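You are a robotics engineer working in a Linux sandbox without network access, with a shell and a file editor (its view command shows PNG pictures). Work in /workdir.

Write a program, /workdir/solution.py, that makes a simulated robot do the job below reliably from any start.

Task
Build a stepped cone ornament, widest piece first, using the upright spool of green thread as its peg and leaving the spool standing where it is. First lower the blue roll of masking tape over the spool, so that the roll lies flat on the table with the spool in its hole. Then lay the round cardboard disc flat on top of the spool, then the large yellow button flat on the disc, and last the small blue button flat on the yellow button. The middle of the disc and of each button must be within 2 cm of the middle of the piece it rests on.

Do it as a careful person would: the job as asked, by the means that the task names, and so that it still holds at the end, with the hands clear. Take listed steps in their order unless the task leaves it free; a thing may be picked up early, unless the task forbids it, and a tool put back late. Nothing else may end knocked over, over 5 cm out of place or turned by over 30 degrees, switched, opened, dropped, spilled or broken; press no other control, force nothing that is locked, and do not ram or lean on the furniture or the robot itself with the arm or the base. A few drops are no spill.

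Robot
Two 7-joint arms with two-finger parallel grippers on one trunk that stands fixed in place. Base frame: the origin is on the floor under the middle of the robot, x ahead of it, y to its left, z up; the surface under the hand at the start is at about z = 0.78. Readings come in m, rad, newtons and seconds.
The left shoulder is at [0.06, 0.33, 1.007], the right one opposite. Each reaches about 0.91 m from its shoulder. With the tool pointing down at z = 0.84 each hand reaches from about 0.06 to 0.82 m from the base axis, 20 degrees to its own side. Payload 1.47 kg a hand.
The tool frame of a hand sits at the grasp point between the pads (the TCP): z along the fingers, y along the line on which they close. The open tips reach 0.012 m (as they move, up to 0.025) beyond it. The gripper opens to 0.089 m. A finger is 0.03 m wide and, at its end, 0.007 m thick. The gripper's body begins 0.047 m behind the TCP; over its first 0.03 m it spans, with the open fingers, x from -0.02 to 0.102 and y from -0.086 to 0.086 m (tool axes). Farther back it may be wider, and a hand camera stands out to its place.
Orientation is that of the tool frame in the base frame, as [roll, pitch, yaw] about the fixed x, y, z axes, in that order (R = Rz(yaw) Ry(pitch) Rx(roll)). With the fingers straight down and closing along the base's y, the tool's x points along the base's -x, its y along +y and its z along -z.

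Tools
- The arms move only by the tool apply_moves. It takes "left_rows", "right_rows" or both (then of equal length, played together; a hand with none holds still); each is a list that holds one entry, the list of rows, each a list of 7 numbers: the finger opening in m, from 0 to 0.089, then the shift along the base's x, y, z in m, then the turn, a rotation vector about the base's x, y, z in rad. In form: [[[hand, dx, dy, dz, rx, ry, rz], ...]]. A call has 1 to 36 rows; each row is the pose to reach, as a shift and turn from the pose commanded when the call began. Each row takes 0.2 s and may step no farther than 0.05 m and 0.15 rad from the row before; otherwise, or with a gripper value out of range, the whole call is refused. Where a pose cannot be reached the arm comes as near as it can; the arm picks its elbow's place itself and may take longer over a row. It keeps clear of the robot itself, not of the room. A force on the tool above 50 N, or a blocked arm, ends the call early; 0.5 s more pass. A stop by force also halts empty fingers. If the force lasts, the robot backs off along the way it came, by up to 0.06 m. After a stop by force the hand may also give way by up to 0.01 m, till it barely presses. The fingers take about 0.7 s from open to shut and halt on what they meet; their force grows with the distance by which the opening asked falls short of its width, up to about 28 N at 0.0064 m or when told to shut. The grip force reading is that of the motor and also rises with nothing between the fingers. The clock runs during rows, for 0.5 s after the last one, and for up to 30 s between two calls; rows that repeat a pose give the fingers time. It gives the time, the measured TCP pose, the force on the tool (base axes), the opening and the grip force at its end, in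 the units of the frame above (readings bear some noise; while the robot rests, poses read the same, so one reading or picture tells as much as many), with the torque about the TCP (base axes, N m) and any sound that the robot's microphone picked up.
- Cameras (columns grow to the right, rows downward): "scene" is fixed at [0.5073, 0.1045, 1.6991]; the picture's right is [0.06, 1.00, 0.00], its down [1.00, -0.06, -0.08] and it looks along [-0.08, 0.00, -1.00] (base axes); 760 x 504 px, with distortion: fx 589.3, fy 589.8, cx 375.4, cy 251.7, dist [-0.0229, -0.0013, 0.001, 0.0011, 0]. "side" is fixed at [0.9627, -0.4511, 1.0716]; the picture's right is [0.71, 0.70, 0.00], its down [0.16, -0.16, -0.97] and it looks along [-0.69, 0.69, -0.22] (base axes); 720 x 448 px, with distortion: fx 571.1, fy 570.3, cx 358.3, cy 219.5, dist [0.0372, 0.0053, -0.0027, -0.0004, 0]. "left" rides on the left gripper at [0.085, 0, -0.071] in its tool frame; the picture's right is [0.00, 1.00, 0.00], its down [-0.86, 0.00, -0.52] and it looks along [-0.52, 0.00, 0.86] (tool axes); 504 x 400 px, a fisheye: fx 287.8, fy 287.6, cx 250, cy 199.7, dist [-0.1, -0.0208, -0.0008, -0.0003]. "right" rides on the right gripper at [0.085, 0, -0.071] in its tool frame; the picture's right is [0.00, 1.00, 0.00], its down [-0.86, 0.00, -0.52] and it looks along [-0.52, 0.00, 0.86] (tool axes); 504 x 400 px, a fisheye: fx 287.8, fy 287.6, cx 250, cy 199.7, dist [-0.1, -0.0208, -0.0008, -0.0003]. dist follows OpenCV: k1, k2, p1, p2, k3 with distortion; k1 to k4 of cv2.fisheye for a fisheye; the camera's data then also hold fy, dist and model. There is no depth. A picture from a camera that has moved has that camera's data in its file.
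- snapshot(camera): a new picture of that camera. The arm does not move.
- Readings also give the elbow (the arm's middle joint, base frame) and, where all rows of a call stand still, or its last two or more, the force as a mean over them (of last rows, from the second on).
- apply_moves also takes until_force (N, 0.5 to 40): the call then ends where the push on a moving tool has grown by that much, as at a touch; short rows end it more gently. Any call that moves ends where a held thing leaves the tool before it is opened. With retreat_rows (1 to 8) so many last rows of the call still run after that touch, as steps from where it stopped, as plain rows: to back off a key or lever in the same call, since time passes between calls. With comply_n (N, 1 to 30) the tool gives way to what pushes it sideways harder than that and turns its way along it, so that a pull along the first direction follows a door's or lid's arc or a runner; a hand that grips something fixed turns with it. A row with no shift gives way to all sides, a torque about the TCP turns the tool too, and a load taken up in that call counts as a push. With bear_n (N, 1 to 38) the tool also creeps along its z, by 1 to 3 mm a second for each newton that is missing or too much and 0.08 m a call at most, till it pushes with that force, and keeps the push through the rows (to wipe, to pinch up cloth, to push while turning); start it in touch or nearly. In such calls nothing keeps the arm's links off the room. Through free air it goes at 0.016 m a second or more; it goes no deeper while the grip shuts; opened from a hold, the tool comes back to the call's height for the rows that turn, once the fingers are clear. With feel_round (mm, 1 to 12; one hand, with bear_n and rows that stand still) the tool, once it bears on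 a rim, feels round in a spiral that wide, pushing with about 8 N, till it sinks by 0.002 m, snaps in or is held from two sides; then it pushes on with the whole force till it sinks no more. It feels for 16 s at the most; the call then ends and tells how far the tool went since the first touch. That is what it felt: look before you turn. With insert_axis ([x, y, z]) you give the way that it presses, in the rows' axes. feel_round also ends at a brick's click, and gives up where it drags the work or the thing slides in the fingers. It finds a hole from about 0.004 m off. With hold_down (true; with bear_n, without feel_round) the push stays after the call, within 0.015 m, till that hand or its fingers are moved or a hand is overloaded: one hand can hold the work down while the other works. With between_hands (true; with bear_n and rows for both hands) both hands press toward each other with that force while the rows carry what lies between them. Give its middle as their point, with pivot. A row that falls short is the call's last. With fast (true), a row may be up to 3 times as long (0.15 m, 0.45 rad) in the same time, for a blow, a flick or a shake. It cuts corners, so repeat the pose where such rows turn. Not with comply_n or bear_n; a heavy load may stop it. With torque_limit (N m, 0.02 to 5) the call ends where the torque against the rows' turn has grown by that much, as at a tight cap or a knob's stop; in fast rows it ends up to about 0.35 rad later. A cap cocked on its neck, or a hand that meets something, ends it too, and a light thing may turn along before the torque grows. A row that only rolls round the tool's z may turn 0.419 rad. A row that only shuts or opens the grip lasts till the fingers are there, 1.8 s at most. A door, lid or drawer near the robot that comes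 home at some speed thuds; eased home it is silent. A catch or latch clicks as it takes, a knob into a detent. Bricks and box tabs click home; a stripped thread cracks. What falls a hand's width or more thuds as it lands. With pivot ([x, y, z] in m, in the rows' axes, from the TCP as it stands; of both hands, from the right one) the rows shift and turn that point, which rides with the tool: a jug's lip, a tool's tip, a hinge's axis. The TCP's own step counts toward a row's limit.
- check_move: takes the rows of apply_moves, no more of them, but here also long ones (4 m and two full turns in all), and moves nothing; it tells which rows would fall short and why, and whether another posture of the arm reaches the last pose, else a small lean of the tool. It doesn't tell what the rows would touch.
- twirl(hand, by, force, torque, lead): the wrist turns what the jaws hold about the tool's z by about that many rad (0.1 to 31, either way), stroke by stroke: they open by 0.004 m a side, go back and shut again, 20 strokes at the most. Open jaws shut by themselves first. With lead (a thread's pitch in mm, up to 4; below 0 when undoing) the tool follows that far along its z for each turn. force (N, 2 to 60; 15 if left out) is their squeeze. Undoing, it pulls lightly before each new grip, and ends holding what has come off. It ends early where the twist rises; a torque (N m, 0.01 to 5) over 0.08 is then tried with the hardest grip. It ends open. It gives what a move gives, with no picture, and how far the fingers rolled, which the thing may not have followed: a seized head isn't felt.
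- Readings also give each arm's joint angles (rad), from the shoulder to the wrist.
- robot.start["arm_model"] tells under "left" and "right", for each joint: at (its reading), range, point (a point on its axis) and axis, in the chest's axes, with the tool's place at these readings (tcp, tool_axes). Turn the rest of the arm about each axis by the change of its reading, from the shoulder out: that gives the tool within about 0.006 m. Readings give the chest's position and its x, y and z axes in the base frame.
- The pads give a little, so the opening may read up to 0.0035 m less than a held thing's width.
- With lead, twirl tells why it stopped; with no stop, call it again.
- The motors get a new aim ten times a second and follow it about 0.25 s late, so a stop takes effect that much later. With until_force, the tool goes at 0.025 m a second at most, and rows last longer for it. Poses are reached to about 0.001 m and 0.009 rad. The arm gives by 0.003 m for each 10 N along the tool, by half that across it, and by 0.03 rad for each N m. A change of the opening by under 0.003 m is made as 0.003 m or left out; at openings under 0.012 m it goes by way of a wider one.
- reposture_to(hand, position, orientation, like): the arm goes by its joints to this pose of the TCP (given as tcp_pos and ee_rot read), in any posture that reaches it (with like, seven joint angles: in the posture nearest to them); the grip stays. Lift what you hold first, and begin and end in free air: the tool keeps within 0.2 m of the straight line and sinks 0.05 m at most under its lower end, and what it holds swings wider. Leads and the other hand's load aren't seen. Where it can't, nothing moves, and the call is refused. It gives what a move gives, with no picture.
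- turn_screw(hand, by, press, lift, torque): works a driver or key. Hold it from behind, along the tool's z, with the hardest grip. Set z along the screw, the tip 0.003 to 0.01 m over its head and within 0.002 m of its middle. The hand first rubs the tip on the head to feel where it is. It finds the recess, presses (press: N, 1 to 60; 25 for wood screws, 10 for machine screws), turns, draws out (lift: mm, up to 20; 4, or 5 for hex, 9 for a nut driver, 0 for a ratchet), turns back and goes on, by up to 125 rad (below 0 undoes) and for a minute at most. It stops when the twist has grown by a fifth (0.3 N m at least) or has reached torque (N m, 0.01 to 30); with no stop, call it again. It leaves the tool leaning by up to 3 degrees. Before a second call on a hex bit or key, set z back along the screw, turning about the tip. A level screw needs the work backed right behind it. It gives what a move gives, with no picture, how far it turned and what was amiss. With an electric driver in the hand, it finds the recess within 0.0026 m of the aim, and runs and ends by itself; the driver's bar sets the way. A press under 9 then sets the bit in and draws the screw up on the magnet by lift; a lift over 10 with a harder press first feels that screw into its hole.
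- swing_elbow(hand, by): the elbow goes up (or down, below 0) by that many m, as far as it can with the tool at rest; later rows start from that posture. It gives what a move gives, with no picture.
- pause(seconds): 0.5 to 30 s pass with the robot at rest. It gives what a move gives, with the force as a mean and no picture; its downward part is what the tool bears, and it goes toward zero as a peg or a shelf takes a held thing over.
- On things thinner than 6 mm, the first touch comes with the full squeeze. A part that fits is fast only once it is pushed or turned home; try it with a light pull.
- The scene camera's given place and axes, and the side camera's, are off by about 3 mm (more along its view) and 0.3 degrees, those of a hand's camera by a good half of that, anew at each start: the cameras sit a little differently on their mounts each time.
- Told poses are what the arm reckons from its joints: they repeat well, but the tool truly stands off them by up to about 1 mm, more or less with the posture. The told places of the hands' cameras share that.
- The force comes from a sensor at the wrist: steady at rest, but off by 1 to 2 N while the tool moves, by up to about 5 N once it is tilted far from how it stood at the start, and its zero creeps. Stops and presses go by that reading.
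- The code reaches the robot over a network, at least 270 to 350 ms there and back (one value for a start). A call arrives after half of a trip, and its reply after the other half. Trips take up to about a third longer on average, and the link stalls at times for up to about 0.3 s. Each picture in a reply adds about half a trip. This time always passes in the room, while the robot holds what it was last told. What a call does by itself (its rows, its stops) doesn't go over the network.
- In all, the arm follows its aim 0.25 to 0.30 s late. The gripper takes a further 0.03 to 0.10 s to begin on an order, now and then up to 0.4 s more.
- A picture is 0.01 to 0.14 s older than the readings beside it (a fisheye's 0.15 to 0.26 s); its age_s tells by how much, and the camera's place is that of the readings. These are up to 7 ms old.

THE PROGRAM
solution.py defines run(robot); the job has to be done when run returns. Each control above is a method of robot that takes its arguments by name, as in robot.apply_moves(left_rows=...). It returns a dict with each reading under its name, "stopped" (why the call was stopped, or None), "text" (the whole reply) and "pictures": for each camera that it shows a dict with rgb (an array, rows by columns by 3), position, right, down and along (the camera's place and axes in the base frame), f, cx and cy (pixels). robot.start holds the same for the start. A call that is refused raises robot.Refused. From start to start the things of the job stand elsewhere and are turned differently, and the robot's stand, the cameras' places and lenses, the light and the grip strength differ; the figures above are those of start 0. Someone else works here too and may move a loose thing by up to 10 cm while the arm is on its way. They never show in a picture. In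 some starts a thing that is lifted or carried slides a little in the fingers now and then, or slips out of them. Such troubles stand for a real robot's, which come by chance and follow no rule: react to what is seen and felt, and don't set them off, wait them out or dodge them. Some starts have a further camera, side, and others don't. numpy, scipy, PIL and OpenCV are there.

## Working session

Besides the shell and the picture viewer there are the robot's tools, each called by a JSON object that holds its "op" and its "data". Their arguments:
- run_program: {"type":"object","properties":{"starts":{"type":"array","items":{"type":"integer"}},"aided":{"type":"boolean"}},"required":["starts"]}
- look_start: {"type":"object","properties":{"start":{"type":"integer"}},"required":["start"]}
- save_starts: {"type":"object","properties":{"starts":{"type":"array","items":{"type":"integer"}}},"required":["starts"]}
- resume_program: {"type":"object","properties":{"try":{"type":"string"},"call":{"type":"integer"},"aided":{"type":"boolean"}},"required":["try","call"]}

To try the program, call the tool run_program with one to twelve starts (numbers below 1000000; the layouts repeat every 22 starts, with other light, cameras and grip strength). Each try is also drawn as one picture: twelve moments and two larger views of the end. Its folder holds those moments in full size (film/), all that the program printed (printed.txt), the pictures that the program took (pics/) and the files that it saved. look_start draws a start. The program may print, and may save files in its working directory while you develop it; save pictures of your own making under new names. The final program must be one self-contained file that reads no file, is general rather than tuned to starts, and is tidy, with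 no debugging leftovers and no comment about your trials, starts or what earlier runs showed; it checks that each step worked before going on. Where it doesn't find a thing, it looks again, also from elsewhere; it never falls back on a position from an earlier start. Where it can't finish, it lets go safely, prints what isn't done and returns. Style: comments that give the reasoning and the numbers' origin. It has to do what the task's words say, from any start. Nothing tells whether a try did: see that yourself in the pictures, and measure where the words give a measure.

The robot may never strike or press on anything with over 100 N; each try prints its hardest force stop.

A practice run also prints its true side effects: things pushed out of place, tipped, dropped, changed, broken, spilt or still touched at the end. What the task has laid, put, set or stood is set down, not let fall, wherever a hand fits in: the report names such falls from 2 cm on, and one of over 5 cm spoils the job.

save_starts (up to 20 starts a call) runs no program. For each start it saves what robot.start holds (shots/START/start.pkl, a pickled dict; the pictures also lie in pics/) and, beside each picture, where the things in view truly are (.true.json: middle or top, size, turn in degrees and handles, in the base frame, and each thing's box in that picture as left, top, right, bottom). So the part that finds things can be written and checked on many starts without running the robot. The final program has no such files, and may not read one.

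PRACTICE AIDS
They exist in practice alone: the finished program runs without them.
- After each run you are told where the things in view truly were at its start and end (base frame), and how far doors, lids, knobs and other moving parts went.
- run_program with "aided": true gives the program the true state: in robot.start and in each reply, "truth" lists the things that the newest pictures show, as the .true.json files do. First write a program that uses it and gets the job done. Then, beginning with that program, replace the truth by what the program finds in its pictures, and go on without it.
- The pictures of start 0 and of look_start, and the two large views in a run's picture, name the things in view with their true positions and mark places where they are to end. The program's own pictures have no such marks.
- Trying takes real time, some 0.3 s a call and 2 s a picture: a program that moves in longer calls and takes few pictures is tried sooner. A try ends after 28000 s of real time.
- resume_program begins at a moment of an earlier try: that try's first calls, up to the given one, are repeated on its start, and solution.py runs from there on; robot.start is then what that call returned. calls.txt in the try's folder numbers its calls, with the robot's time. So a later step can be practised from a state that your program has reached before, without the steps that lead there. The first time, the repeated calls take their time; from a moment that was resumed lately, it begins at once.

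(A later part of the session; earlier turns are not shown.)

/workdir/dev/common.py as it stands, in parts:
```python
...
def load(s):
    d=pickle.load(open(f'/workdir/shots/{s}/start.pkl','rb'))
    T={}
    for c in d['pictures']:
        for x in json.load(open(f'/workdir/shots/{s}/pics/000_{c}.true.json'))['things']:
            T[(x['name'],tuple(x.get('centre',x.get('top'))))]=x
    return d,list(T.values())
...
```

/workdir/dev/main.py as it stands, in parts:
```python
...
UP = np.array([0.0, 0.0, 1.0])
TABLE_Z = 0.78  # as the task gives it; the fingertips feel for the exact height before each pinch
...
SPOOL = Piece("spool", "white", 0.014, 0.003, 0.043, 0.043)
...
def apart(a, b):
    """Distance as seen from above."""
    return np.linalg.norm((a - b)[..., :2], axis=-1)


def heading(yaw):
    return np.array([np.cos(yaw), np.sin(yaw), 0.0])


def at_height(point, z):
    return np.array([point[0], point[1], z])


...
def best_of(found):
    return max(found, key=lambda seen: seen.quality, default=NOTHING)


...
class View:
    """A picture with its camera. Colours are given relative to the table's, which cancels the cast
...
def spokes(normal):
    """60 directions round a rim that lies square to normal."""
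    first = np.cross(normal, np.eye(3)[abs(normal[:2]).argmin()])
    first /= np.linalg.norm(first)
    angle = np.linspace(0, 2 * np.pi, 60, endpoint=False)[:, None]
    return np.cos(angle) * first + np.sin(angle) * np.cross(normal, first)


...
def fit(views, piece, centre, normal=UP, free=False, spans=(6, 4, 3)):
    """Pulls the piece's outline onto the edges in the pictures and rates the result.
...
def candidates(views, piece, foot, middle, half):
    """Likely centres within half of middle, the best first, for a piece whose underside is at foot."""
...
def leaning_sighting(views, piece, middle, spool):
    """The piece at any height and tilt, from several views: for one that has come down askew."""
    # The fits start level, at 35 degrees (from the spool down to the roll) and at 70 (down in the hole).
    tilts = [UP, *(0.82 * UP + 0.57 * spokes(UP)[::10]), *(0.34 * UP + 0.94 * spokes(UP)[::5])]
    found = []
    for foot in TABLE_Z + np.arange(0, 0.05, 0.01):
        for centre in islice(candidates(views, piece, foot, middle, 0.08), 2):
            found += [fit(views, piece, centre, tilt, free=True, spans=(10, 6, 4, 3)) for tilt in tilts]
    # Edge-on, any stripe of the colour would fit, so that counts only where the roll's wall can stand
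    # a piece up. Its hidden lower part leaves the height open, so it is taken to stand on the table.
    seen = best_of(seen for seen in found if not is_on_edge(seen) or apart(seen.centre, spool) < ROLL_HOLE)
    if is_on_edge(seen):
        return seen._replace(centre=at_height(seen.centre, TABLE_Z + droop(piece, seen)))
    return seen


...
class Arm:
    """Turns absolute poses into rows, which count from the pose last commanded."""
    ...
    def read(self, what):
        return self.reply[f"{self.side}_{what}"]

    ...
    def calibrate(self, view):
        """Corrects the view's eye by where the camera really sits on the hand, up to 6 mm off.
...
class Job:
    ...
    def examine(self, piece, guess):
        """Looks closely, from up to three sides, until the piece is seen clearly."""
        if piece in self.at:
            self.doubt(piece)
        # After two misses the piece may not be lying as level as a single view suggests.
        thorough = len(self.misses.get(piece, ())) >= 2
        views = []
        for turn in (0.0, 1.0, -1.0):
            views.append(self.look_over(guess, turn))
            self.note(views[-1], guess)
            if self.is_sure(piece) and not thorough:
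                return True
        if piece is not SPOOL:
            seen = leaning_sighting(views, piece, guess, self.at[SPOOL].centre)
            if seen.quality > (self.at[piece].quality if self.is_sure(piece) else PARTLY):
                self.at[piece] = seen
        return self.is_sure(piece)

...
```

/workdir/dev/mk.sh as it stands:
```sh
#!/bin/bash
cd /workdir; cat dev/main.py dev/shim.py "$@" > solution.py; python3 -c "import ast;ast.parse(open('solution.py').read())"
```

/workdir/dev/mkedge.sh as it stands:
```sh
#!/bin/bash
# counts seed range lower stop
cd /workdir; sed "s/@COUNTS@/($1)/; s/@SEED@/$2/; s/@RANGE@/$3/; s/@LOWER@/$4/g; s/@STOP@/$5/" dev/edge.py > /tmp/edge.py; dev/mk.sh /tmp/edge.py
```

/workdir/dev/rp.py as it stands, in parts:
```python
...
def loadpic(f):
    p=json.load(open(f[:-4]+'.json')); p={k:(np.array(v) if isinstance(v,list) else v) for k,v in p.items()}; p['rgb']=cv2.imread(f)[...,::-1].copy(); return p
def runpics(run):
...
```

View /tmp/a8.png

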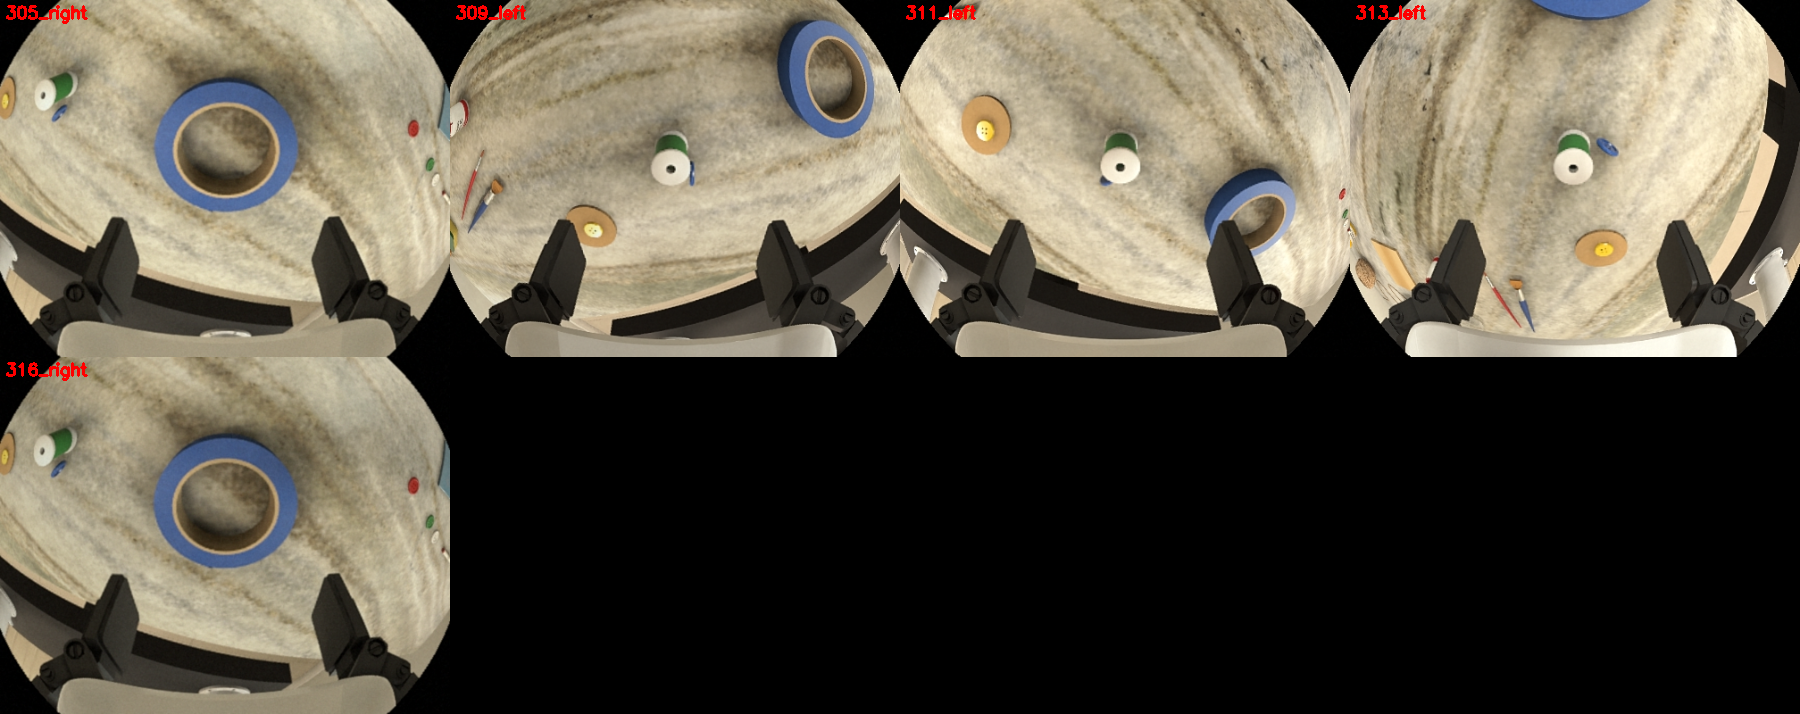

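```bash
cd /workdir && cat dev/ev.py; cat dev/rp.py; ls runs
```

```text
"""rates true and false sightings over the pictures of aided runs"""
import sys,os,pickle; sys.path.insert(0,'/workdir/dev')
from rp import *; import importlib; M=importlib.import_module(os.environ.get("MOD","main"))
from multiprocessing import Pool
cv2.setNumThreads(1)
N={'thread':M.SPOOL,'maskin':M.ROLL,'cardbo':M.DISC}
SH={M.SPOOL:'spool',M.ROLL:'roll',M.DISC:'disc',M.YELLOW:'yellow',M.BLUE:'blue'}
def one(run):
    R=runpics(run); out=[]; ref={}; last={}; seen=set()
    for n,r in R.items():
        cam=r['cam']; T={}; B=[c for a,c,t in r['truth'] if a=='button']
        for a,c,t in r['truth']:
            if a in N: T[N[a]]=c
        if not last:   # colours from the first scene picture
            v=M.View(loadpic(r['file'])); 
            for c in B:
                f=c+0.007*M.spokes(M.UP)[None]
                for p in (M.YELLOW,M.BLUE):
                    if M.has_colour(v.sample(f),p.colour).mean()>0.15: T[p]=c
            if M.YELLOW not in T or M.BLUE not in T:
                if len(B)>=2: T[M.YELLOW],T[M.BLUE]=B[0],B[1]
        elif len(B)>=2:
            a,b=B[0],B[1]
            if M.YELLOW in last and M.BLUE in last and min(np.linalg.norm(a-last[M.BLUE]),np.linalg.norm(b-last[M.YELLOW]))<min(np.linalg.norm(a-last[M.YELLOW]),np.linalg.norm(b-last[M.BLUE])): a,b=b,a
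            T[M.YELLOW],T[M.BLUE]=a,b
        elif B and M.YELLOW in last:
            p=min((M.YELLOW,M.BLUE),key=lambda p:np.linalg.norm(B[0]-last[p])); T[p]=B[0]
        last.update(T)
        if cam=='side': continue
        if cam not in ref: ref[cam]=M.View(loadpic(f'/workdir/runs/{run}/pics/000_{cam}.png')).table_colour
        p=loadpic(r['file']); 
        key=(cam,tuple(np.round(p['position']/0.03)),tuple(np.round(p['right']*3)),tuple(tuple(np.round(c/0.03)) for c in last.values()))
        if key in seen: continue
        seen.add(key); v=M.View(p,ref[cam])
        if cam=='scene': kind='scene'; tcp=M.AREA_MIDDLE
        else:
            xt=-0.86*p['down']-0.52*p['along']; zt=-0.52*p['down']+0.86*p['along']; tcp=p['position']-0.085*xt+0.071*zt
            kind='look' if tcp[2]>0.905 else 'low'
        for piece,c in T.items():
            d=M.apart(c,tcp); k=kind
            covered=any(o is not piece and o.radius>=piece.radius and last[o][2]>c[2]+0.002 and M.apart(last[o],c)<0.02 for o in last)
            if kind=='low':
                if not r['next'].startswith('recheck '+piece.name): continue
                k='hover' if d<0.06 else 'stage'
            elif kind=='look':
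                if d>0.13: continue
                k='look' if d<0.06 else 'oblique'
            if covered: continue
            foot=c[2]-piece.height/2; foot=min((0.78,0.805,0.823,0.827,0.831),key=lambda z:abs(z-foot))
            s=M.best_of([s for s in M.level_sightings(v,piece,foot,c,0.012) if M.apart(s.centre,c)<0.015])
            out.append((k,SH[piece],run,n,s.quality,float(M.apart(s.centre,c)),c))
        if kind!='low':
            for piece in M.PIECES:
                if piece not in last: continue
                F=M.level_sightings(v,piece,0.78,tcp,M.AREA_HALF if kind=='scene' else 0.13)
                if kind=='look':
                    for b in M.PIECES[:M.PIECES.index(piece)]:
                        if b in last and piece is not M.ROLL and M.apart(last[b],tcp)<0.13: F+=M.level_sightings(v,piece,last[b][2]+b.height/2,last[b],b.radius)
                ray=(last[piece]-v.eye)/np.linalg.norm(last[piece]-v.eye)
                off=lambda s:np.linalg.norm(np.cross(s.centre-last[piece],ray))
                s=M.best_of([s for s in F if off(s)>0.016])
                out.append(('F'+kind,SH[piece],run,n,s.quality,0,s.centre))
                if kind=='look':
                    s=M.best_of([s for s in F if off(s)<=0.016 and abs(s.centre[2]-last[piece][2])>0.012])
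                    out.append(('Fheight',SH[piece],run,n,s.quality,0,s.centre))
    return out
if __name__=='__main__':
    runs=[r for r in sorted(os.listdir('/workdir/runs')) if os.path.exists(f'/workdir/runs/{r}/trace.txt') and 'truth' in open(f'/workdir/runs/{r}/trace.txt').read() and r>='008' and not os.path.exists(f'/workdir/runs/{r}/skip')]
    with Pool(os.cpu_count()) as P: O=sum(P.map(one,runs,1),[])
    pickle.dump(O,open('/tmp/ev.pkl','wb'))
    for k in ('scene','look','oblique','hover','stage','Fscene','Flook','Fheight'):
        for nm in SH.values():
            o=sorted([x for x in O if x[0]==k and x[1]==nm],key=lambda x:x[4],reverse=k[0]=='F')
            if o: print(f'{k:8}{nm:7}n{len(o):4} med {o[len(o)//2][4]:.2f} p10 {o[len(o)//10][4]:.2f}',' '.join(f'{x[4]:.2f}@{x[2].replace("_start","/")}#{x[3]}' for x in o[:3]), '' if k[0]=='F' else f'err {1000*np.median([x[5] for x in o]):.1f}/{1000*max([0]+[x[5] for x in o if x[4]>0.45]):.1f}')
"""pictures of a run, keyed by call number, with the truth logged beside them"""
import sys,glob,re,json,cv2,numpy as np; sys.path.insert(0,'/workdir/dev')
from common import project
def loadpic(f):
    p=json.load(open(f[:-4]+'.json')); p={k:(np.array(v) if isinstance(v,list) else v) for k,v in p.items()}; p['rgb']=cv2.imread(f)[...,::-1].copy(); return p
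def runpics(run):
    d='/workdir/runs/'+run
    fs=[f for f in sorted(glob.glob(d+'/pics/*.png'),key=lambda f:int(f.split('/')[-1].split('_')[0])) if not f.split('/')[-1].startswith('000')]
    L=open(d+'/trace.txt').read().split('\n'); out={}; k=0
    for i,l in enumerate(L):
        m=re.match(r'\s+#(\d+) picture (\w+)',l)
        if m and k<len(fs):
            T=[(a,np.array([float(x) for x in b.split()]),c) for a,b,c in re.findall(r'(\w+) \[([^\]]+)\] t(\w+)',L[i+1])] if 'truth' in L[i+1] else []
            nxt=next((x for x in L[i+1:i+3] if 'truth' not in x),'')
            out[int(m.group(1))]=dict(file=fs[k],cam=m.group(2),truth=T,next=nxt.strip()); k+=1
    return out
def crop(p,P,r=60,size=360):
    u=project(p,P).round().astype(int); a=cv2.copyMakeBorder(p['rgb'],r+400,r+400,r+400,r+400,0)
    return cv2.resize(a[u[1]+400:u[1]+400+2*r,u[0]+400:u[0]+400+2*r,::-1],(size,size),interpolation=cv2.INTER_CUBIC)
def tile(ims,n,path='/tmp/a.png'):
    while len(ims)%n: ims.append(np.zeros_like(ims[0]))
    cv2.imwrite(path,np.vstack([np.hstack(ims[i:i+n]) for i in range(0,len(ims),n)]))
if __name__=='__main__':
    ims=[]
    for a in sys.argv[1:]:
        run,ns=a.split(':'); R=runpics(run)
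        for n in ns.split(','): 
            im=cv2.resize(loadpic(R[int(n)]['file'])['rgb'][...,::-1],(504,400)); cv2.putText(im,f'{run[4:]} #{n}',(5,20),0,0.6,(0,255,0),2); ims.append(im)
    tile(ims,min(3,len(ims)))
003_start0
004_start0
004_start16
005_start0
006_start1
006_start2
006_start3
006_start5
006_start6
006_start8
007_start0
008_start0
009_start1
009_start10
009_start2
009_start3
009_start4
009_start5
009_start6
009_start7
009_start8
009_start9
010_start11
010_start12
010_start13
010_start14
010_start15
010_start4
010_start6
010_start9
011_start16
011_start17
011_start18
011_start19
011_start20
011_start21
011_start28
011_start32
011_start34
011_start38
013_start26
013_start29
013_start4
013_start7
014_start26
014_start29
014_start4
014_start7
015_start12
015_start2
015_start26
015_start29
015_start4
015_start7
016_start0
016_start1
016_start3
016_start5
016_start6
016_start8
017_start10
017_start11
017_start13
017_start14
017_start15
017_start9
018_start13
018_start15
018_start9
019_start1
019_start15
019_start19
019_start6
020_start0
020_start12
020_start17
020_start3
020_start8
021_start16
021_start18
021_start20
022_start110
022_start111
022_start112
022_start113
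022_start114
022_start115
022_start116
022_start117
022_start118
022_start119
022_start120
023_start121
023_start122
023_start123
023_start124
023_start125
023_start126
023_start127
023_start128
023_start129
023_start130
023_start131
024_start220
024_start221
024_start222
024_start223
024_start224
024_start225
024_start226
024_start227
024_start228
024_start229
024_start230
025_start231
025_start232
025_start233
025_start234
025_start235
025_start236
025_start237
025_start238
025_start239
025_start240
025_start241
026_start236
027_start236
028_start236
029_start236
030_start0
030_start1
030_start10
030_start11
030_start2
030_start3
030_start4
030_start5
030_start6
030_start7
030_start8
030_start9
031_start12
031_start13
031_start14
031_start15
031_start16
031_start17
031_start18
031_start19
032_start1
032_start17
032_start19
032_start20
032_start21
032_start5
033_start1
033_start17
033_start19
033_start5
034_start16
034_start17
034_start18
034_start19
034_start3
034_start8
```

```bash
cd /workdir && cat > dev/askew.py <<'E'
"""collects the three-view looks of aided runs, with the truth, and rates leaning_sighting on them"""
import sys,os,pickle,re,importlib; sys.path.insert(0,'/workdir/dev')
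from rp import *
from scipy.spatial.transform import Rotation
M=importlib.import_module(os.environ.get("MOD","main"))
from multiprocessing import Pool
cv2.setNumThreads(1)
P={p.name:p for p in M.PIECES}
def toolpose(p):
    xt=-0.856*p['down']-0.517*p['along']; zt=-0.517*p['down']+0.856*p['along']
    R=Rotation.from_matrix(np.column_stack([xt,p['right'],zt]))
    return p['position']-R.apply([0.085,0,-0.071]),R
def mount(run,cam,R):
    a=M.Arm.__new__(M.Arm); a.side=cam; a.mount_errors=[]
    ref=M.View(loadpic(f'/workdir/runs/{run}/pics/000_{cam}.png')).table_colour
    for r in R.values():
        if r['cam']==cam:
            p=loadpic(r['file']); tcp,ax=toolpose(p)
            if tcp[2]>0.905:
                a.axes=ax; a.reply={f'{cam}_tcp_pos':tcp,f'{cam}_ee_rot':ax.as_euler('xyz'),f'{cam}_grip_width':0.089}
                a.calibrate(M.View(p,ref))
    return ref,(np.median(a.mount_errors,0) if a.mount_errors else np.zeros(3))
def cases(run):
    f=f'/tmp/cases_{run}.pkl'
    if os.path.exists(f): return pickle.load(open(f,'rb'))
    R=runpics(run); L=open(f'/workdir/runs/{run}/trace.txt').read().split('\n'); out=[]; recent=[]; cal={}
    for l in L:
        m=re.match(r'\s+#(\d+) picture (\w+)',l)
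        if m: recent.append(int(m.group(1)))
        m=re.match(r'\s+examine (.*?) (True|False) ',l)
        if m:
            ns=recent[-3:]; recent=[]
            if len(ns)==3 and len({R[n]['cam'] for n in ns})==1 and R[ns[0]]['cam'] in('left','right'):
                T=[toolpose(loadpic(R[n]['file']))[0] for n in ns]
                if max(abs(t[2]-0.91) for t in T)<0.01 and M.apart(T[0],T[2])<0.05 and m.group(1)!='spool':
                    cam=R[ns[0]]['cam']
                    if cam not in cal: cal[cam]=mount(run,cam,R)
                    tr={}
                    for n in ns:
                        for a,c,t in R[n]['truth']: tr[(a,tuple(c))]=(a,c,t)
                    out.append(dict(run=run,ns=ns,files=[R[n]['file'] for n in ns],cal=cal[cam],piece=m.group(1),guess=T[0],truth=list(tr.values()),live=l.strip()))
    pickle.dump(out,open(f,'wb')); return out
def views(c):
    V=[]
    for f in c['files']:
        p=loadpic(f); v=M.View(p,c['cal'][0]); v.eye=v.eye+toolpose(p)[1].apply(c['cal'][1]); V.append(v)
    return V
def true_of(c,near):
    key={'roll of tape':'maskin','cardboard disc':'cardbo'}.get(c['piece'],'button')
    return min([(np.linalg.norm(x-near),x,t) for a,x,t in c['truth'] if a==key],key=lambda o:o[0],default=(9,np.zeros(3),'?'))
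def one(c):
    spool=next((x for a,x,t in c['truth'] if a=='thread'),np.zeros(3))
    s=M.leaning_sighting(views(c),P[c['piece']],c['guess'],spool)
    e,x,t=true_of(c,s.centre)
    return f"{c['run'][:3]}/{c['run'][9:]:3}#{c['ns'][0]:<4}{c['piece'][:6]} q{s.quality:.2f} t{np.degrees(np.arccos(s.normal[2])):3.0f} true t{t:4} err {1000*e:4.0f} z{1000*x[2]:.0f} fromspool {1000*M.apart(x,spool):.0f} fromguess {1000*M.apart(x,c['guess']):.0f}"+(' FOUND' if s.quality>M.PARTLY and e<0.005 else ' FALSE' if s.quality>M.PARTLY else '')
def all_cases():
    runs=[r for r in sorted(os.listdir('/workdir/runs')) if r>='032' and os.path.exists(f'/workdir/runs/{r}/trace.txt') and os.path.exists(f'/workdir/runs/{r}/pics/000_left.png') and 'truth' in open(f'/workdir/runs/{r}/trace.txt').read()]
    with Pool(os.cpu_count()) as Q: return sum(Q.map(cases,runs,1),[])
if __name__=='__main__':
    C=all_cases()
    with Pool(os.cpu_count()) as Q:
        for l in Q.map(one,C,1): print(l)
E
nproc; time python3 dev/askew.py
```

```text
2
033/1  #93  yellow q0.24 t 81 true t86   err    2 z791 fromspool 29 fromguess 55
033/17 #75  cardbo q0.71 t 68 true t68   err    0 z808 fromspool 22 fromguess 21 FOUND
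033/19 #93  cardbo q0.62 t 38 true t38   err    2 z824 fromspool 15 fromguess 17 FOUND
033/5  #73  cardbo q0.59 t 69 true t71   err    2 z809 fromspool 20 fromguess 19 FOUND
034/17 #67  cardbo q0.79 t 67 true t68   err    1 z808 fromspool 22 fromguess 21 FOUND
034/17 #157 blue b q0.40 t 44 true t0    err   51 z829 fromspool 1 fromguess 33
034/17 #165 blue b q0.33 t 36 true t0    err  394 z829 fromspool 1 fromguess 429
034/19 #103 yellow q0.59 t 14 true t180  err    4 z782 fromspool 26 fromguess 4 FOUND
034/3  #158 blue b q0.38 t 39 true t54   err   62 z790 fromspool 25 fromguess 5
034/3  #166 blue b q0.28 t 51 true t49   err  390 z789 fromspool 32 fromguess 391
034/3  #174 blue b q0.47 t 21 true t54   err   53 z790 fromspool 25 fromguess 53 FALSE
034/3  #188 blue b q0.36 t 27 true t54   err   59 z790 fromspool 25 fromguess 43
034/3  #196 cardbo q0.42 t 33 true t90   err   10 z810 fromspool 16 fromguess 11
034/3  #222 cardbo q0.44 t 39 true t90   err   11 z810 fromspool 16 fromguess 58
034/3  #228 yellow q0.21 t 68 true t54   err    5 z790 fromspool 25 fromguess 19
034/3  #241 yellow q0.08 t 44 true t54   err  489 z790 fromspool 25 fromguess 479
034/3  #253 cardbo q0.43 t 74 true t90   err    9 z810 fromspool 16 fromguess 6
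034/3  #279 cardbo q0.40 t 43 true t90   err   14 z810 fromspool 16 fromguess 55
034/8  #203 blue b q0.36 t 68 true t180  err   45 z829 fromspool 5 fromguess 28
034/8  #211 blue b q0.38 t 30 true t180  err   50 z829 fromspool 5 fromguess 38
034/8  #266 blue b q0.45 t 88 true t90   err    1 z791 fromspool 27 fromguess 28
034/8  #354 blue b q0.29 t 16 true t180  err  481 z829 fromspool 3 fromguess 497
034/8  #372 blue b q0.36 t 44 true t180  err   48 z829 fromspool 3 fromguess 52
real	0m22.568s
user	0m34.041s
sys	0m1.542s
```

```bash
cd /workdir && dev/mkedge.sh "0,0,0,1" 5 "0.022, 0.034" 0.0 True; df -h . | tail -1
```

```text
/dev/vda        252G  2.2G   80G   3% /
```

{"op": "run_program", "data": {"starts": [0,2,3,4,6,7,9,10,11,12,13,14], "aided": true}}

```text
start 0: the program ran to its end; ended at 168 s after 92 calls; force stops 0; side effects: none; picture: runs/035_start0/film.png
truly, at the start (base frame, m): masking tape middle [0.491, 0.235, 0.792], turned -13.0 degrees; marble table top [0.785, 0.0, 0.78], turned -90.0 degrees; cardboard disc middle [0.618, -0.011, 0.782], turned -43.0 degrees; thread spool middle [0.637, 0.121, 0.801], turned -90.0 degrees; button middle [0.515, -0.016, 0.782], turned 139.0 degrees; button middle [0.456, 0.027, 0.782], turned 109.0 degrees; button middle [0.695, -0.262, 0.782], turned -90.0 degrees; button middle [0.678, -0.335, 0.782], turned 51.0 degrees; wide blue brush middle [0.665, 0.37, 0.786], turned -88.0 degrees; button middle [0.669, -0.372, 0.782], turned 98.0 degrees; thin red brush middle [0.7, 0.36, 0.783], turned -82.0 degrees
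truly, at the end (base frame, m): masking tape middle [0.638, 0.12, 0.792], turned -21.0 degrees; marble table top [0.785, 0.0, 0.78], turned -90.0 degrees; cardboard disc middle [0.656, 0.115, 0.809], turned -46.0 degrees; thread spool middle [0.637, 0.121, 0.801], turned -90.0 degrees; button middle [0.681, 0.101, 0.807], turned -178.0 degrees; button middle [0.695, 0.078, 0.782], turned -167.0 degrees
The blue button slipped out of the fingers.
Stopped, as enough. Not in place: cardboard disc, yellow button, blue button

start 2: the program ran to its end; ended at 247 s after 135 calls; force stops 0; side effects: none; picture: runs/035_start2/film.png
truly, at the start (base frame, m): masking tape middle [0.535, 0.201, 0.792], turned -71.0 degrees; marble table top [0.785, -0.05, 0.78], turned -90.0 degrees; cardboard disc middle [0.568, -0.156, 0.782], turned 69.0 degrees; thread spool middle [0.675, 0.065, 0.801], turned -90.0 degrees; button middle [0.652, -0.151, 0.782], turned -82.0 degrees; button middle [0.462, -0.064, 0.782], turned -140.0 degrees; button middle [0.695, -0.312, 0.782], turned -90.0 degrees; button middle [0.678, -0.385, 0.782], turned 51.0 degrees; button middle [0.669, -0.422, 0.782], turned 98.0 degrees
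truly, at the end (base frame, m): masking tape middle [0.677, 0.064, 0.792], turned -79.0 degrees; marble table top [0.785, -0.05, 0.78], turned -90.0 degrees; cardboard disc middle [0.676, 0.065, 0.825], turned 76.0 degrees; thread spool middle [0.675, 0.065, 0.801], turned -90.0 degrees; button middle [0.676, 0.068, 0.829], turned -67.0 degrees; button middle [0.653, 0.07, 0.829], turned -126.0 degrees
truly, parts that move: loaded hot glue stick slides from 0 (shut) to 46 (open) mm: 0 at the start, 0 to 0 on the way, 0 at the end
The cardboard disc slipped out of the fingers.
The cardboard disc slipped out of the fingers.
The blue button slipped out of the fingers.
Stopped, as enough. Not in place: blue button

start 3: the program ran to its end; ended at 195 s after 102 calls; force stops 0; side effects: none; picture: runs/035_start3/film.png
truly, at the start (base frame, m): masking tape middle [0.391, 0.291, 0.792], turned 112.0 degrees; marble table top [0.735, 0.0, 0.78], turned -90.0 degrees; cardboard disc middle [0.375, -0.078, 0.782], turned 124.0 degrees; thread spool middle [0.608, 0.075, 0.801], turned -90.0 degrees; button middle [0.446, 0.041, 0.782], turned -175.0 degrees; button middle [0.479, 0.072, 0.782], turned -133.0 degrees; button middle [0.645, -0.262, 0.782], turned -90.0 degrees; wide blue brush middle [0.615, 0.37, 0.786], turned -88.0 degrees; button middle [0.628, -0.335, 0.782], turned 51.0 degrees; thin red brush middle [0.65, 0.36, 0.783], turned -82.0 degrees; button middle [0.619, -0.372, 0.782], turned 98.0 degrees; red paint pot middle [0.73, 0.27, 0.802], turned -90.0 degrees; drip tile middle [0.72, -0.345, 0.783], turned -82.0 degrees
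truly, at the end (base frame, m): masking tape middle [0.609, 0.074, 0.792], turned 94.0 degrees; marble table top [0.735, 0.0, 0.78], turned -90.0 degrees; cardboard disc middle [0.609, 0.074, 0.825], turned 120.0 degrees; thread spool middle [0.608, 0.075, 0.801], turned -90.0 degrees; button middle [0.612, 0.073, 0.829], turned 178.0 degrees; button middle [0.584, 0.068, 0.829], turned -130.0 degrees; crayon middle [0.615, -0.47, 0.784], turned -90.0 degrees; eraser middle [0.62, -0.57, 0.786], turned -90.0 degrees; wide blue brush middle [0.615, 0.37, 0.786], turned -88.0 degrees; button middle [0.619, -0.372, 0.782], turned 98.0 degrees; button middle [0.628, -0.335, 0.782], turned 51.0 degrees
truly, parts that move: loaded hot glue stick slides from 0 (shut) to 46 (open) mm: 0 at the start, 0 to 0 on the way, 0 at the end; glue gun trigger turns from 0 (shut) to 24 (open) degrees: -0 at the start, -0 to -0 on the way, -0 at the end
The blue button slipped out of the fingers.
Stopped, as enough. Not in place: blue button

start 4: the program ran to its end; ended at 407 s after 223 calls; force stops 0; side effects: none; picture: runs/035_start4/film.png
truly, at the start (base frame, m): masking tape middle [0.493, 0.233, 0.792], turned -91.0 degrees; marble table top [0.785, 0.0, 0.78], turned -90.0 degrees; cardboard disc middle [0.449, -0.106, 0.782], turned -164.0 degrees; thread spool middle [0.546, 0.07, 0.801], turned -90.0 degrees; button middle [0.505, -0.224, 0.782], turned 164.0 degrees; button middle [0.582, -0.021, 0.782], turned -113.0 degrees; wide blue brush middle [0.665, 0.37, 0.786], turned -88.0 degrees; thin red brush middle [0.7, 0.36, 0.783], turned -82.0 degrees
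truly, at the end (base frame, m): masking tape middle [0.547, 0.069, 0.792], turned -107.0 degrees; marble table top [0.785, 0.0, 0.78], turned -90.0 degrees; cardboard disc middle [0.547, 0.069, 0.825], turned -127.0 degrees; thread spool middle [0.547, 0.07, 0.801], turned -90.0 degrees; button middle [0.547, 0.068, 0.829], turned 178.0 degrees; button middle [0.534, 0.046, 0.782], turned 64.0 degrees
The yellow button slipped out of the fingers.
The blue button slipped out of the fingers.
Stopped, as enough. Not in place: blue button

start 6: the program ran to its end; ended at 201 s after 109 calls; force stops 0; side effects: button was dropped, not set down; picture: runs/035_start6/film.png
truly, at the start (base frame, m): masking tape middle [0.543, 0.223, 0.792], turned -25.0 degrees; marble table top [0.785, -0.1, 0.78], turned -90.0 degrees; cardboard disc middle [0.459, -0.231, 0.782], turned 0.0 degrees; thread spool middle [0.672, -0.141, 0.801], turned -90.0 degrees; button middle [0.613, -0.248, 0.782], turned 1.0 degrees; button middle [0.527, -0.041, 0.782], turned 132.0 degrees; wide blue brush middle [0.665, 0.27, 0.786], turned -88.0 degrees; thin red brush middle [0.7, 0.26, 0.783], turned -82.0 degrees; red paint pot middle [0.78, 0.17, 0.802], turned -90.0 degrees; button middle [0.695, -0.362, 0.782], turned -90.0 degrees; button middle [0.678, -0.435, 0.782], turned 51.0 degrees; red paint cap middle [0.815, 0.225, 0.785], turned -90.0 degrees; button middle [0.669, -0.472, 0.782], turned 98.0 degrees
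truly, at the end (base frame, m): masking tape middle [0.674, -0.143, 0.792], turned -28.0 degrees; marble table top [0.785, -0.1, 0.78], turned -90.0 degrees; cardboard disc middle [0.673, -0.141, 0.825], turned 4.0 degrees; thread spool middle [0.672, -0.141, 0.801], turned -90.0 degrees; button middle [0.672, -0.142, 0.829], turned 12.0 degrees; button middle [0.673, -0.168, 0.782], turned 79.0 degrees
truly, parts that move: glue gun trigger turns from 0 (shut) to 24 (open) degrees: -0 at the start, -0 to -0 on the way, -0 at the end; loaded hot glue stick slides from 0 (shut) to 46 (open) mm: 0 at the start, 0 to 0 on the way, 0 at the end
The roll of tape slipped out of the fingers.
The blue button slipped out of the fingers.
Stopped, as enough. Not in place: blue button

start 7: the program ran to its end; ended at 173 s after 100 calls; force stops 0; side effects: button was dropped, not set down; picture: runs/035_start7/film.png
truly, at the start (base frame, m): masking tape middle [0.449, 0.134, 0.792], turned 77.0 degrees; marble table top [0.785, 0.0, 0.78], turned -90.0 degrees; cardboard disc middle [0.563, -0.118, 0.782], turned 51.0 degrees; thread spool middle [0.648, 0.073, 0.801], turned -90.0 degrees; button middle [0.568, -0.029, 0.782], turned -109.0 degrees; button middle [0.478, 0.006, 0.782], turned -64.0 degrees; wide blue brush middle [0.665, 0.37, 0.786], turned -88.0 degrees; thin red brush middle [0.7, 0.36, 0.783], turned -82.0 degrees
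truly, at the end (base frame, m): masking tape middle [0.649, 0.071, 0.792], turned 98.0 degrees; marble table top [0.785, 0.0, 0.78], turned -90.0 degrees; cardboard disc middle [0.648, 0.072, 0.825], turned 69.0 degrees; thread spool middle [0.648, 0.073, 0.801], turned -90.0 degrees; button middle [0.652, 0.073, 0.829], turned -98.0 degrees; button middle [0.669, 0.086, 0.782], turned 159.0 degrees
The blue button slipped out of the fingers.
Stopped, as enough. Not in place: blue button

start 9: the program ran to its end; ended at 242 s after 126 calls; force stops 0; side effects: none; picture: runs/035_start9/film.png
truly, at the start (base frame, m): masking tape middle [0.494, 0.127, 0.792], turned 111.0 degrees; marble table top [0.785, 0.0, 0.78], turned -90.0 degrees; cardboard disc middle [0.497, -0.104, 0.782], turned -64.0 degrees; thread spool middle [0.651, -0.034, 0.801], turned -90.0 degrees; button middle [0.564, -0.203, 0.782], turned 88.0 degrees; button middle [0.544, 0.034, 0.782], turned -134.0 degrees; wide blue brush middle [0.665, 0.37, 0.786], turned -88.0 degrees; button middle [0.695, -0.262, 0.782], turned -90.0 degrees; button middle [0.678, -0.335, 0.782], turned 51.0 degrees; thin red brush middle [0.7, 0.36, 0.783], turned -82.0 degrees; button middle [0.669, -0.372, 0.782], turned 98.0 degrees; red paint pot middle [0.78, 0.27, 0.802], turned -90.0 degrees
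truly, at the end (base frame, m): masking tape middle [0.652, -0.035, 0.792], turned 130.0 degrees; marble table top [0.785, 0.0, 0.78], turned -90.0 degrees; cardboard disc middle [0.654, -0.035, 0.825], turned -65.0 degrees; thread spool middle [0.651, -0.034, 0.801], turned -90.0 degrees; button middle [0.655, -0.04, 0.829], turned 103.0 degrees; button middle [0.661, -0.065, 0.791], turned -158.0 degrees
truly, parts that move: glue gun trigger turns from 0 (shut) to 24 (open) degrees: -0 at the start, -0 to -0 on the way, -0 at the end; loaded hot glue stick slides from 0 (shut) to 46 (open) mm: 0 at the start, 0 to 0 on the way, 0 at the end
The blue button slipped out of the fingers.
Stopped, as enough. Not in place: blue button

start 10: the program ran to its end; ended at 224 s after 121 calls; force stops 0; side effects: none; picture: runs/035_start10/film.png
truly, at the start (base frame, m): masking tape middle [0.596, 0.021, 0.792], turned 150.0 degrees; marble table top [0.785, 0.05, 0.78], turned -90.0 degrees; cardboard disc middle [0.469, -0.005, 0.782], turned -76.0 degrees; thread spool middle [0.593, 0.136, 0.801], turned -90.0 degrees; button middle [0.413, 0.003, 0.782], turned -118.0 degrees; button middle [0.426, 0.079, 0.782], turned -125.0 degrees; wide blue brush middle [0.665, 0.42, 0.786], turned -88.0 degrees; thin red brush middle [0.7, 0.41, 0.783], turned -82.0 degrees; red paint pot middle [0.78, 0.32, 0.802], turned -90.0 degrees; red paint cap middle [0.815, 0.375, 0.785], turned -90.0 degrees; brush water glass middle [0.8, 0.5, 0.826], turned -90.0 degrees; button middle [0.695, -0.212, 0.782], turned -90.0 degrees
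truly, at the end (base frame, m): masking tape middle [0.593, 0.139, 0.792], turned 171.0 degrees; marble table top [0.785, 0.05, 0.78], turned -90.0 degrees; cardboard disc middle [0.594, 0.135, 0.825], turned -56.0 degrees; thread spool middle [0.593, 0.136, 0.801], turned -90.0 degrees; button middle [0.604, 0.136, 0.829], turned -96.0 degrees; button middle [0.628, 0.136, 0.815], turned -89.0 degrees
The yellow button slipped out of the fingers.
The blue button slipped out of the fingers.
Stopped, as enough. Not in place: yellow button, blue button

start 11: the program ran to its end; ended at 196 s after 99 calls; force stops 0; side effects: button was dropped, not set down; picture: runs/035_start11/film.png
truly, at the start (base frame, m): masking tape middle [0.543, 0.215, 0.792], turned -71.0 degrees; marble table top [0.785, 0.0, 0.78], turned -90.0 degrees; cardboard disc middle [0.473, -0.135, 0.782], turned -45.0 degrees; thread spool middle [0.632, 0.068, 0.801], turned -90.0 degrees; button middle [0.631, -0.166, 0.782], turned 54.0 degrees; button middle [0.441, 0.039, 0.782], turned -13.0 degrees; button middle [0.695, -0.262, 0.782], turned -90.0 degrees; button middle [0.678, -0.335, 0.782], turned 51.0 degrees; button middle [0.669, -0.372, 0.782], turned 98.0 degrees; drip tile middle [0.77, -0.345, 0.783], turned -82.0 degrees
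truly, at the end (base frame, m): masking tape middle [0.633, 0.068, 0.792], turned -82.0 degrees; marble table top [0.785, 0.0, 0.78], turned -90.0 degrees; cardboard disc middle [0.632, 0.067, 0.825], turned -14.0 degrees; thread spool middle [0.632, 0.068, 0.801], turned -90.0 degrees; button middle [0.632, 0.069, 0.829], turned 73.0 degrees; button middle [0.646, 0.091, 0.782], turned -125.0 degrees
truly, parts that move: glue gun trigger turns from 0 (shut) to 24 (open) degrees: -0 at the start, -0 to -0 on the way, -0 at the end; loaded hot glue stick slides from 0 (shut) to 46 (open) mm: 0 at the start, 0 to 0 on the way, 0 at the end
The blue button slipped out of the fingers.
Stopped, as enough. Not in place: blue button

start 12: the program ran to its end; ended at 207 s after 101 calls; force stops 0; side effects: none; picture: runs/035_start12/film.png
truly, at the start (base frame, m): masking tape middle [0.63, 0.148, 0.792], turned 94.0 degrees; marble table top [0.735, 0.0, 0.78], turned -90.0 degrees; cardboard disc middle [0.473, -0.089, 0.782], turned 62.0 degrees; thread spool middle [0.608, -0.052, 0.801], turned -90.0 degrees; button middle [0.498, 0.005, 0.782], turned -66.0 degrees; button middle [0.478, 0.041, 0.782], turned -76.0 degrees; wide blue brush middle [0.615, 0.37, 0.786], turned -88.0 degrees; button middle [0.645, -0.262, 0.782], turned -90.0 degrees; button middle [0.628, -0.335, 0.782], turned 51.0 degrees; thin red brush middle [0.65, 0.36, 0.783], turned -82.0 degrees; button middle [0.619, -0.372, 0.782], turned 98.0 degrees; red paint pot middle [0.73, 0.27, 0.802], turned -90.0 degrees; crayon middle [0.615, -0.47, 0.784], turned -90.0 degrees
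truly, at the end (base frame, m): masking tape middle [0.608, -0.052, 0.792], turned 78.0 degrees; marble table top [0.735, 0.0, 0.78], turned -90.0 degrees; cardboard disc middle [0.61, -0.052, 0.825], turned 59.0 degrees; thread spool middle [0.608, -0.052, 0.801], turned -90.0 degrees; button middle [0.611, -0.051, 0.829], turned -63.0 degrees; button middle [0.605, -0.028, 0.782], turned -99.0 degrees; crayon middle [0.615, -0.47, 0.784], turned -90.0 degrees; eraser middle [0.62, -0.57, 0.786], turned -90.0 degrees; button middle [0.619, -0.372, 0.782], turned 98.0 degrees; wide blue brush middle [0.615, 0.37, 0.786], turned -88.0 degrees; button middle [0.628, -0.335, 0.782], turned 51.0 degrees
truly, parts that move: loaded hot glue stick slides from 0 (shut) to 46 (open) mm: 0 at the start, 0 to 0 on the way, 0 at the end; glue gun trigger turns from 0 (shut) to 24 (open) degrees: -0 at the start, -0 to -0 on the way, -0 at the end
The blue button slipped out of the fingers.
Stopped, as enough. Not in place: blue button

start 13: the program ran to its end; ended at 160 s after 92 calls; force stops 0; side effects: button was dropped, not set down; picture: runs/035_start13/film.png
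truly, at the start (base frame, m): masking tape middle [0.518, 0.195, 0.792], turned 132.0 degrees; marble table top [0.785, 0.05, 0.78], turned -90.0 degrees; cardboard disc middle [0.562, -0.014, 0.782], turned -22.0 degrees; thread spool middle [0.699, 0.077, 0.801], turned -90.0 degrees; button middle [0.533, -0.081, 0.782], turned 25.0 degrees; button middle [0.45, 0.052, 0.782], turned -107.0 degrees; wide blue brush middle [0.665, 0.42, 0.786], turned -88.0 degrees; button middle [0.695, -0.212, 0.782], turned -90.0 degrees; button middle [0.678, -0.285, 0.782], turned 51.0 degrees; thin red brush middle [0.7, 0.41, 0.783], turned -82.0 degrees; button middle [0.669, -0.322, 0.782], turned 98.0 degrees; red paint pot middle [0.78, 0.32, 0.802], turned -90.0 degrees; crayon middle [0.665, -0.42, 0.784], turned -90.0 degrees; drip tile middle [0.77, -0.295, 0.783], turned -82.0 degrees
truly, at the end (base frame, m): masking tape middle [0.699, 0.077, 0.792], turned 126.0 degrees; marble table top [0.785, 0.05, 0.78], turned -90.0 degrees; cardboard disc middle [0.7, 0.077, 0.825], turned -10.0 degrees; thread spool middle [0.699, 0.077, 0.801], turned -90.0 degrees; button middle [0.7, 0.078, 0.829], turned 58.0 degrees; button middle [0.78, 0.026, 0.782], turned -115.0 degrees
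The blue button slipped out of the fingers.
Stopped, as enough. Not in place: blue button

start 14: the program ran to its end; ended at 199 s after 109 calls; force stops 0; side effects: none; picture: runs/035_start14/film.png
truly, at the start (base frame, m): masking tape middle [0.51, 0.111, 0.792], turned -175.0 degrees; marble table top [0.735, 0.05, 0.78], turned -90.0 degrees; cardboard disc middle [0.387, 0.008, 0.782], turned -173.0 degrees; thread spool middle [0.692, 0.089, 0.801], turned -90.0 degrees; button middle [0.557, -0.026, 0.782], turned -4.0 degrees; button middle [0.571, 0.247, 0.782], turned 171.0 degrees; wide blue brush middle [0.615, 0.42, 0.786], turned -88.0 degrees; thin red brush middle [0.65, 0.41, 0.783], turned -82.0 degrees; button middle [0.645, -0.212, 0.782], turned -90.0 degrees; red paint pot middle [0.73, 0.32, 0.802], turned -90.0 degrees; button middle [0.628, -0.285, 0.782], turned 51.0 degrees
truly, at the end (base frame, m): masking tape middle [0.691, 0.09, 0.792], turned -166.0 degrees; marble table top [0.735, 0.05, 0.78], turned -90.0 degrees; cardboard disc middle [0.694, 0.089, 0.825], turned -164.0 degrees; thread spool middle [0.692, 0.089, 0.801], turned -90.0 degrees; button middle [0.694, 0.09, 0.829], turned 9.0 degrees; button middle [0.671, 0.11, 0.791], turned -115.0 degrees; eraser middle [0.62, -0.52, 0.786], turned -90.0 degrees; wide blue brush middle [0.615, 0.42, 0.786], turned -88.0 degrees; crayon middle [0.615, -0.42, 0.784], turned -90.0 degrees; thin red brush middle [0.65, 0.41, 0.783], turned -82.0 degrees; button middle [0.619, -0.322, 0.782], turned 98.0 degrees
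truly, parts that move: loaded hot glue stick slides from 0 (shut) to 46 (open) mm: 0 at the start, 0 to 0 on the way, 0 at the end; glue gun trigger turns from 0 (shut) to 24 (open) degrees: -0 at the start, -0 to -0 on the way, -0 at the end
The roll of tape slipped out of the fingers.
The blue button slipped out of the fingers.
Stopped, as enough. Not in place: blue button
```

```bash
cd /workdir && time python3 dev/askew.py | grep "^035"; cat > /tmp/t1.py <<'E'
import sys; sys.path.insert(0,'/workdir/dev')
from askew import *
for c in all_cases():
    if c['run']=='034_start3' and c['piece'].startswith('card') or (c['run']=='034_start8' and c['ns'][0]==266):
        V=views(c); piece=P[c['piece']]
        ctr=np.array([0.604,0.063,0.81]) if piece is M.DISC else np.array([0.518,0.031,0.791])
        F=[M.fit(V,piece,ctr,M.heading(a),free=True,spans=(6,4,3)) for a in np.radians(np.arange(0,180,15))]
        s=M.best_of(F); print(c['run'],c['ns'],round(s.quality,2),s.centre.round(4),s.normal.round(2),[round(M.fit([v],piece,s.centre,s.normal,spans=(3,)).quality,2) for v in V])
E
python3 /tmp/t1.py
```

```text
035/10 #106 blue b q0.58 t 65 true t78   err   26 z815 fromspool 35 fromguess 3 FALSE
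035/11 #84  blue b q0.35 t 35 true t0    err   45 z782 fromspool 27 fromguess 8
035/12 #86  blue b q0.34 t 50 true t0    err   50 z829 fromspool 3 fromguess 32
035/14 #94  blue b q0.37 t 51 true t0    err   56 z829 fromspool 2 fromguess 28
035/2  #120 blue b q0.77 t 11 true t0    err    1 z829 fromspool 23 fromguess 1 FOUND
035/4  #64  yellow q0.31 t 39 true t0    err    6 z782 fromspool 25 fromguess 27
035/4  #73  yellow q0.51 t  8 true t0    err    2 z782 fromspool 25 fromguess 41 FOUND
035/4  #208 blue b q0.39 t 40 true t0    err   50 z829 fromspool 2 fromguess 34
035/6  #94  blue b q0.32 t 50 true t0    err   59 z829 fromspool 1 fromguess 30
035/9  #111 blue b q0.35 t 36 true t0    err   60 z829 fromspool 7 fromguess 25
034_start3 [196, 198, 200] 0.68 [0.6031 0.0629 0.8111] [-0.44 -0.9   0.  ] [np.float64(0.63), np.float64(0.57), np.float64(0.9)]
034_start3 [222, 224, 226] 0.66 [0.603  0.0628 0.8109] [-0.44 -0.9   0.01] [np.float64(0.64), np.float64(0.52), np.float64(0.9)]
034_start3 [253, 255, 257] 0.8 [0.6032 0.0628 0.8103] [-0.44 -0.9   0.  ] [np.float64(0.93), np.float64(0.59), np.float64(0.93)]
034_start3 [279, 281, 283] 0.68 [0.603  0.0629 0.8106] [-0.44 -0.9   0.01] [np.float64(0.66), np.float64(0.52), np.float64(0.92)]
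034_start8 [266, 268, 270] 0.36 [0.5173 0.0304 0.7923] [-0.43 -0.9   0.1 ] [np.float64(0.46), np.float64(0.12), np.float64(0.95)]
real	0m25.675s
user	0m41.120s
sys	0m0.981s
```

```bash
cd /workdir && cp dev/main.py dev/main_v2a.py && python3 - <<'E'
p='dev/main.py'
s=open(p).read()
old=s[s.index('    # The fits start level, at 35 degrees'):s.index('    # Edge-on, any stripe')]
new='''    # The fits start level, at 35 degrees (from the spool down to the roll) and at 70 (down in the hole).
    tilts = [UP, *(0.82 * UP + 0.57 * spokes(UP)[::10]), *(0.34 * UP + 0.94 * spokes(UP)[::5])]
    starts = [(centre, tilt) for foot in TABLE_Z + np.arange(0, 0.05, 0.01)
              for centre in islice(candidates(views, piece, foot, middle, 0.08), 2) for tilt in tilts]
    # The roll's core has the disc's colour and misleads those, so more start upright beside the spool.
    starts += [(at_height(spool + (SPOOL.radius + piece.height) * way, TABLE_Z + piece.radius), way)
               for way in spokes(UP)[::3]]
    found = [fit(views, piece, *start, free=True, spans=(10, 6, 4, 3)) for start in starts]
'''
s=s.replace(old,new)
old='''        for turn in (0.0, 1.0, -1.0):
'''
new='''        for turn in (0.0, 1.5, -1.5):  # so far apart that the spool hides a button from one at most
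'''
assert old in s
s=s.replace(old,new)
open(p,'w').write(s)
E
python3 dev/askew.py; tail -3 runs/035_start9/calls.txt runs/035_start14/calls.txt runs/035_start10/calls.txt runs/034_start3/calls.txt runs/035_start0/calls.txt| cut -c1-150; dev/mk.sh
```

```text
033/1  #93  yellow q0.24 t 81 true t86   err    2 z791 fromspool 29 fromguess 55
033/17 #75  cardbo q0.71 t 68 true t68   err    0 z808 fromspool 22 fromguess 21 FOUND
033/19 #93  cardbo q0.62 t 38 true t38   err    2 z824 fromspool 15 fromguess 17 FOUND
033/5  #73  cardbo q0.59 t 69 true t71   err    2 z809 fromspool 20 fromguess 19 FOUND
034/17 #67  cardbo q0.79 t 67 true t68   err    1 z808 fromspool 22 fromguess 21 FOUND
034/17 #157 blue b q0.40 t 44 true t0    err   51 z829 fromspool 1 fromguess 33
034/17 #165 blue b q0.43 t 26 true t0    err    8 z782 fromspool 25 fromguess 453
034/19 #103 yellow q0.59 t 14 true t180  err    4 z782 fromspool 26 fromguess 4 FOUND
034/3  #158 blue b q0.38 t 39 true t54   err   62 z790 fromspool 25 fromguess 5
034/3  #166 blue b q0.42 t 28 true t54   err   16 z790 fromspool 25 fromguess 398
034/3  #174 blue b q0.47 t 21 true t54   err   53 z790 fromspool 25 fromguess 53 FALSE
034/3  #188 blue b q0.36 t 27 true t54   err   59 z790 fromspool 25 fromguess 43
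034/3  #196 cardbo q0.72 t 90 true t90   err    1 z810 fromspool 16 fromguess 11 FOUND
034/3  #222 cardbo q0.67 t 90 true t90   err    1 z810 fromspool 16 fromguess 58 FOUND
034/3  #228 yellow q0.21 t 68 true t54   err    5 z790 fromspool 25 fromguess 19
034/3  #241 yellow q0.08 t 44 true t54   err  489 z790 fromspool 25 fromguess 479
034/3  #253 cardbo q0.81 t 90 true t90   err    1 z810 fromspool 16 fromguess 6 FOUND
034/3  #279 cardbo q0.69 t 89 true t90   err    1 z810 fromspool 16 fromguess 55 FOUND
034/8  #203 blue b q0.36 t 68 true t180  err   45 z829 fromspool 5 fromguess 28
034/8  #211 blue b q0.38 t 30 true t180  err   50 z829 fromspool 5 fromguess 38
034/8  #266 blue b q0.45 t 88 true t90   err    1 z791 fromspool 27 fromguess 28
034/8  #354 blue b q0.29 t 16 true t180  err  481 z829 fromspool 3 fromguess 497
034/8  #372 blue b q0.36 t 44 true t180  err   48 z829 fromspool 3 fromguess 52
035/10 #106 blue b q0.58 t 65 true t78   err   26 z815 fromspool 35 fromguess 3 FALSE
035/11 #84  blue b q0.35 t 35 true t0    err   45 z782 fromspool 27 fromguess 8
035/12 #86  blue b q0.34 t 50 true t0    err   50 z829 fromspool 3 fromguess 32
035/14 #94  blue b q0.37 t 51 true t0    err   56 z829 fromspool 2 fromguess 28
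035/2  #120 blue b q0.77 t 11 true t0    err    1 z829 fromspool 23 fromguess 1 FOUND
035/4  #64  yellow q0.31 t 39 true t0    err    6 z782 fromspool 25 fromguess 27
035/4  #73  yellow q0.51 t  8 true t0    err    2 z782 fromspool 25 fromguess 41 FOUND
035/4  #208 blue b q0.39 t 40 true t0    err   50 z829 fromspool 2 fromguess 34
035/6  #94  blue b q0.32 t 50 true t0    err   59 z829 fromspool 1 fromguess 30
035/9  #111 blue b q0.35 t 36 true t0    err   60 z829 fromspool 7 fromguess 25tail: option used in invalid context -- 3
```

```bash
cd /workdir && python3 - <<'E'
p='dev/main.py'
s=open(p).read()
old=s[s.index("    # The roll's core has the disc's colour"):s.index('    found = [fit(views, piece, *start')]
new='''    if apart(spool, middle) < 0.08:
        # The roll's core has the disc's colour and can mislead those, so more start upright at the spool.
        starts += [(at_height(spool + (SPOOL.radius + piece.height) * way, TABLE_Z + piece.radius), way)
                   for way in spokes(UP)[::3]]
'''
s=s.replace(old,new)
open(p,'w').write(s)
E
for r in 035_start9 035_start14 035_start10 034_start3 035_start0 034_start8; do echo $r; tail -n 1 runs/$r/calls.txt | cut -c1-150; done; dev/mk.sh
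```

```text
035_start9
126 241.6 s apply_moves
035_start14
109 199.1 s apply_moves
035_start10
121 223.7 s apply_moves
034_start3
288 579.0 s apply_moves
035_start0
92 167.5 s apply_moves
034_start8
381 720.9 s apply_moves
```

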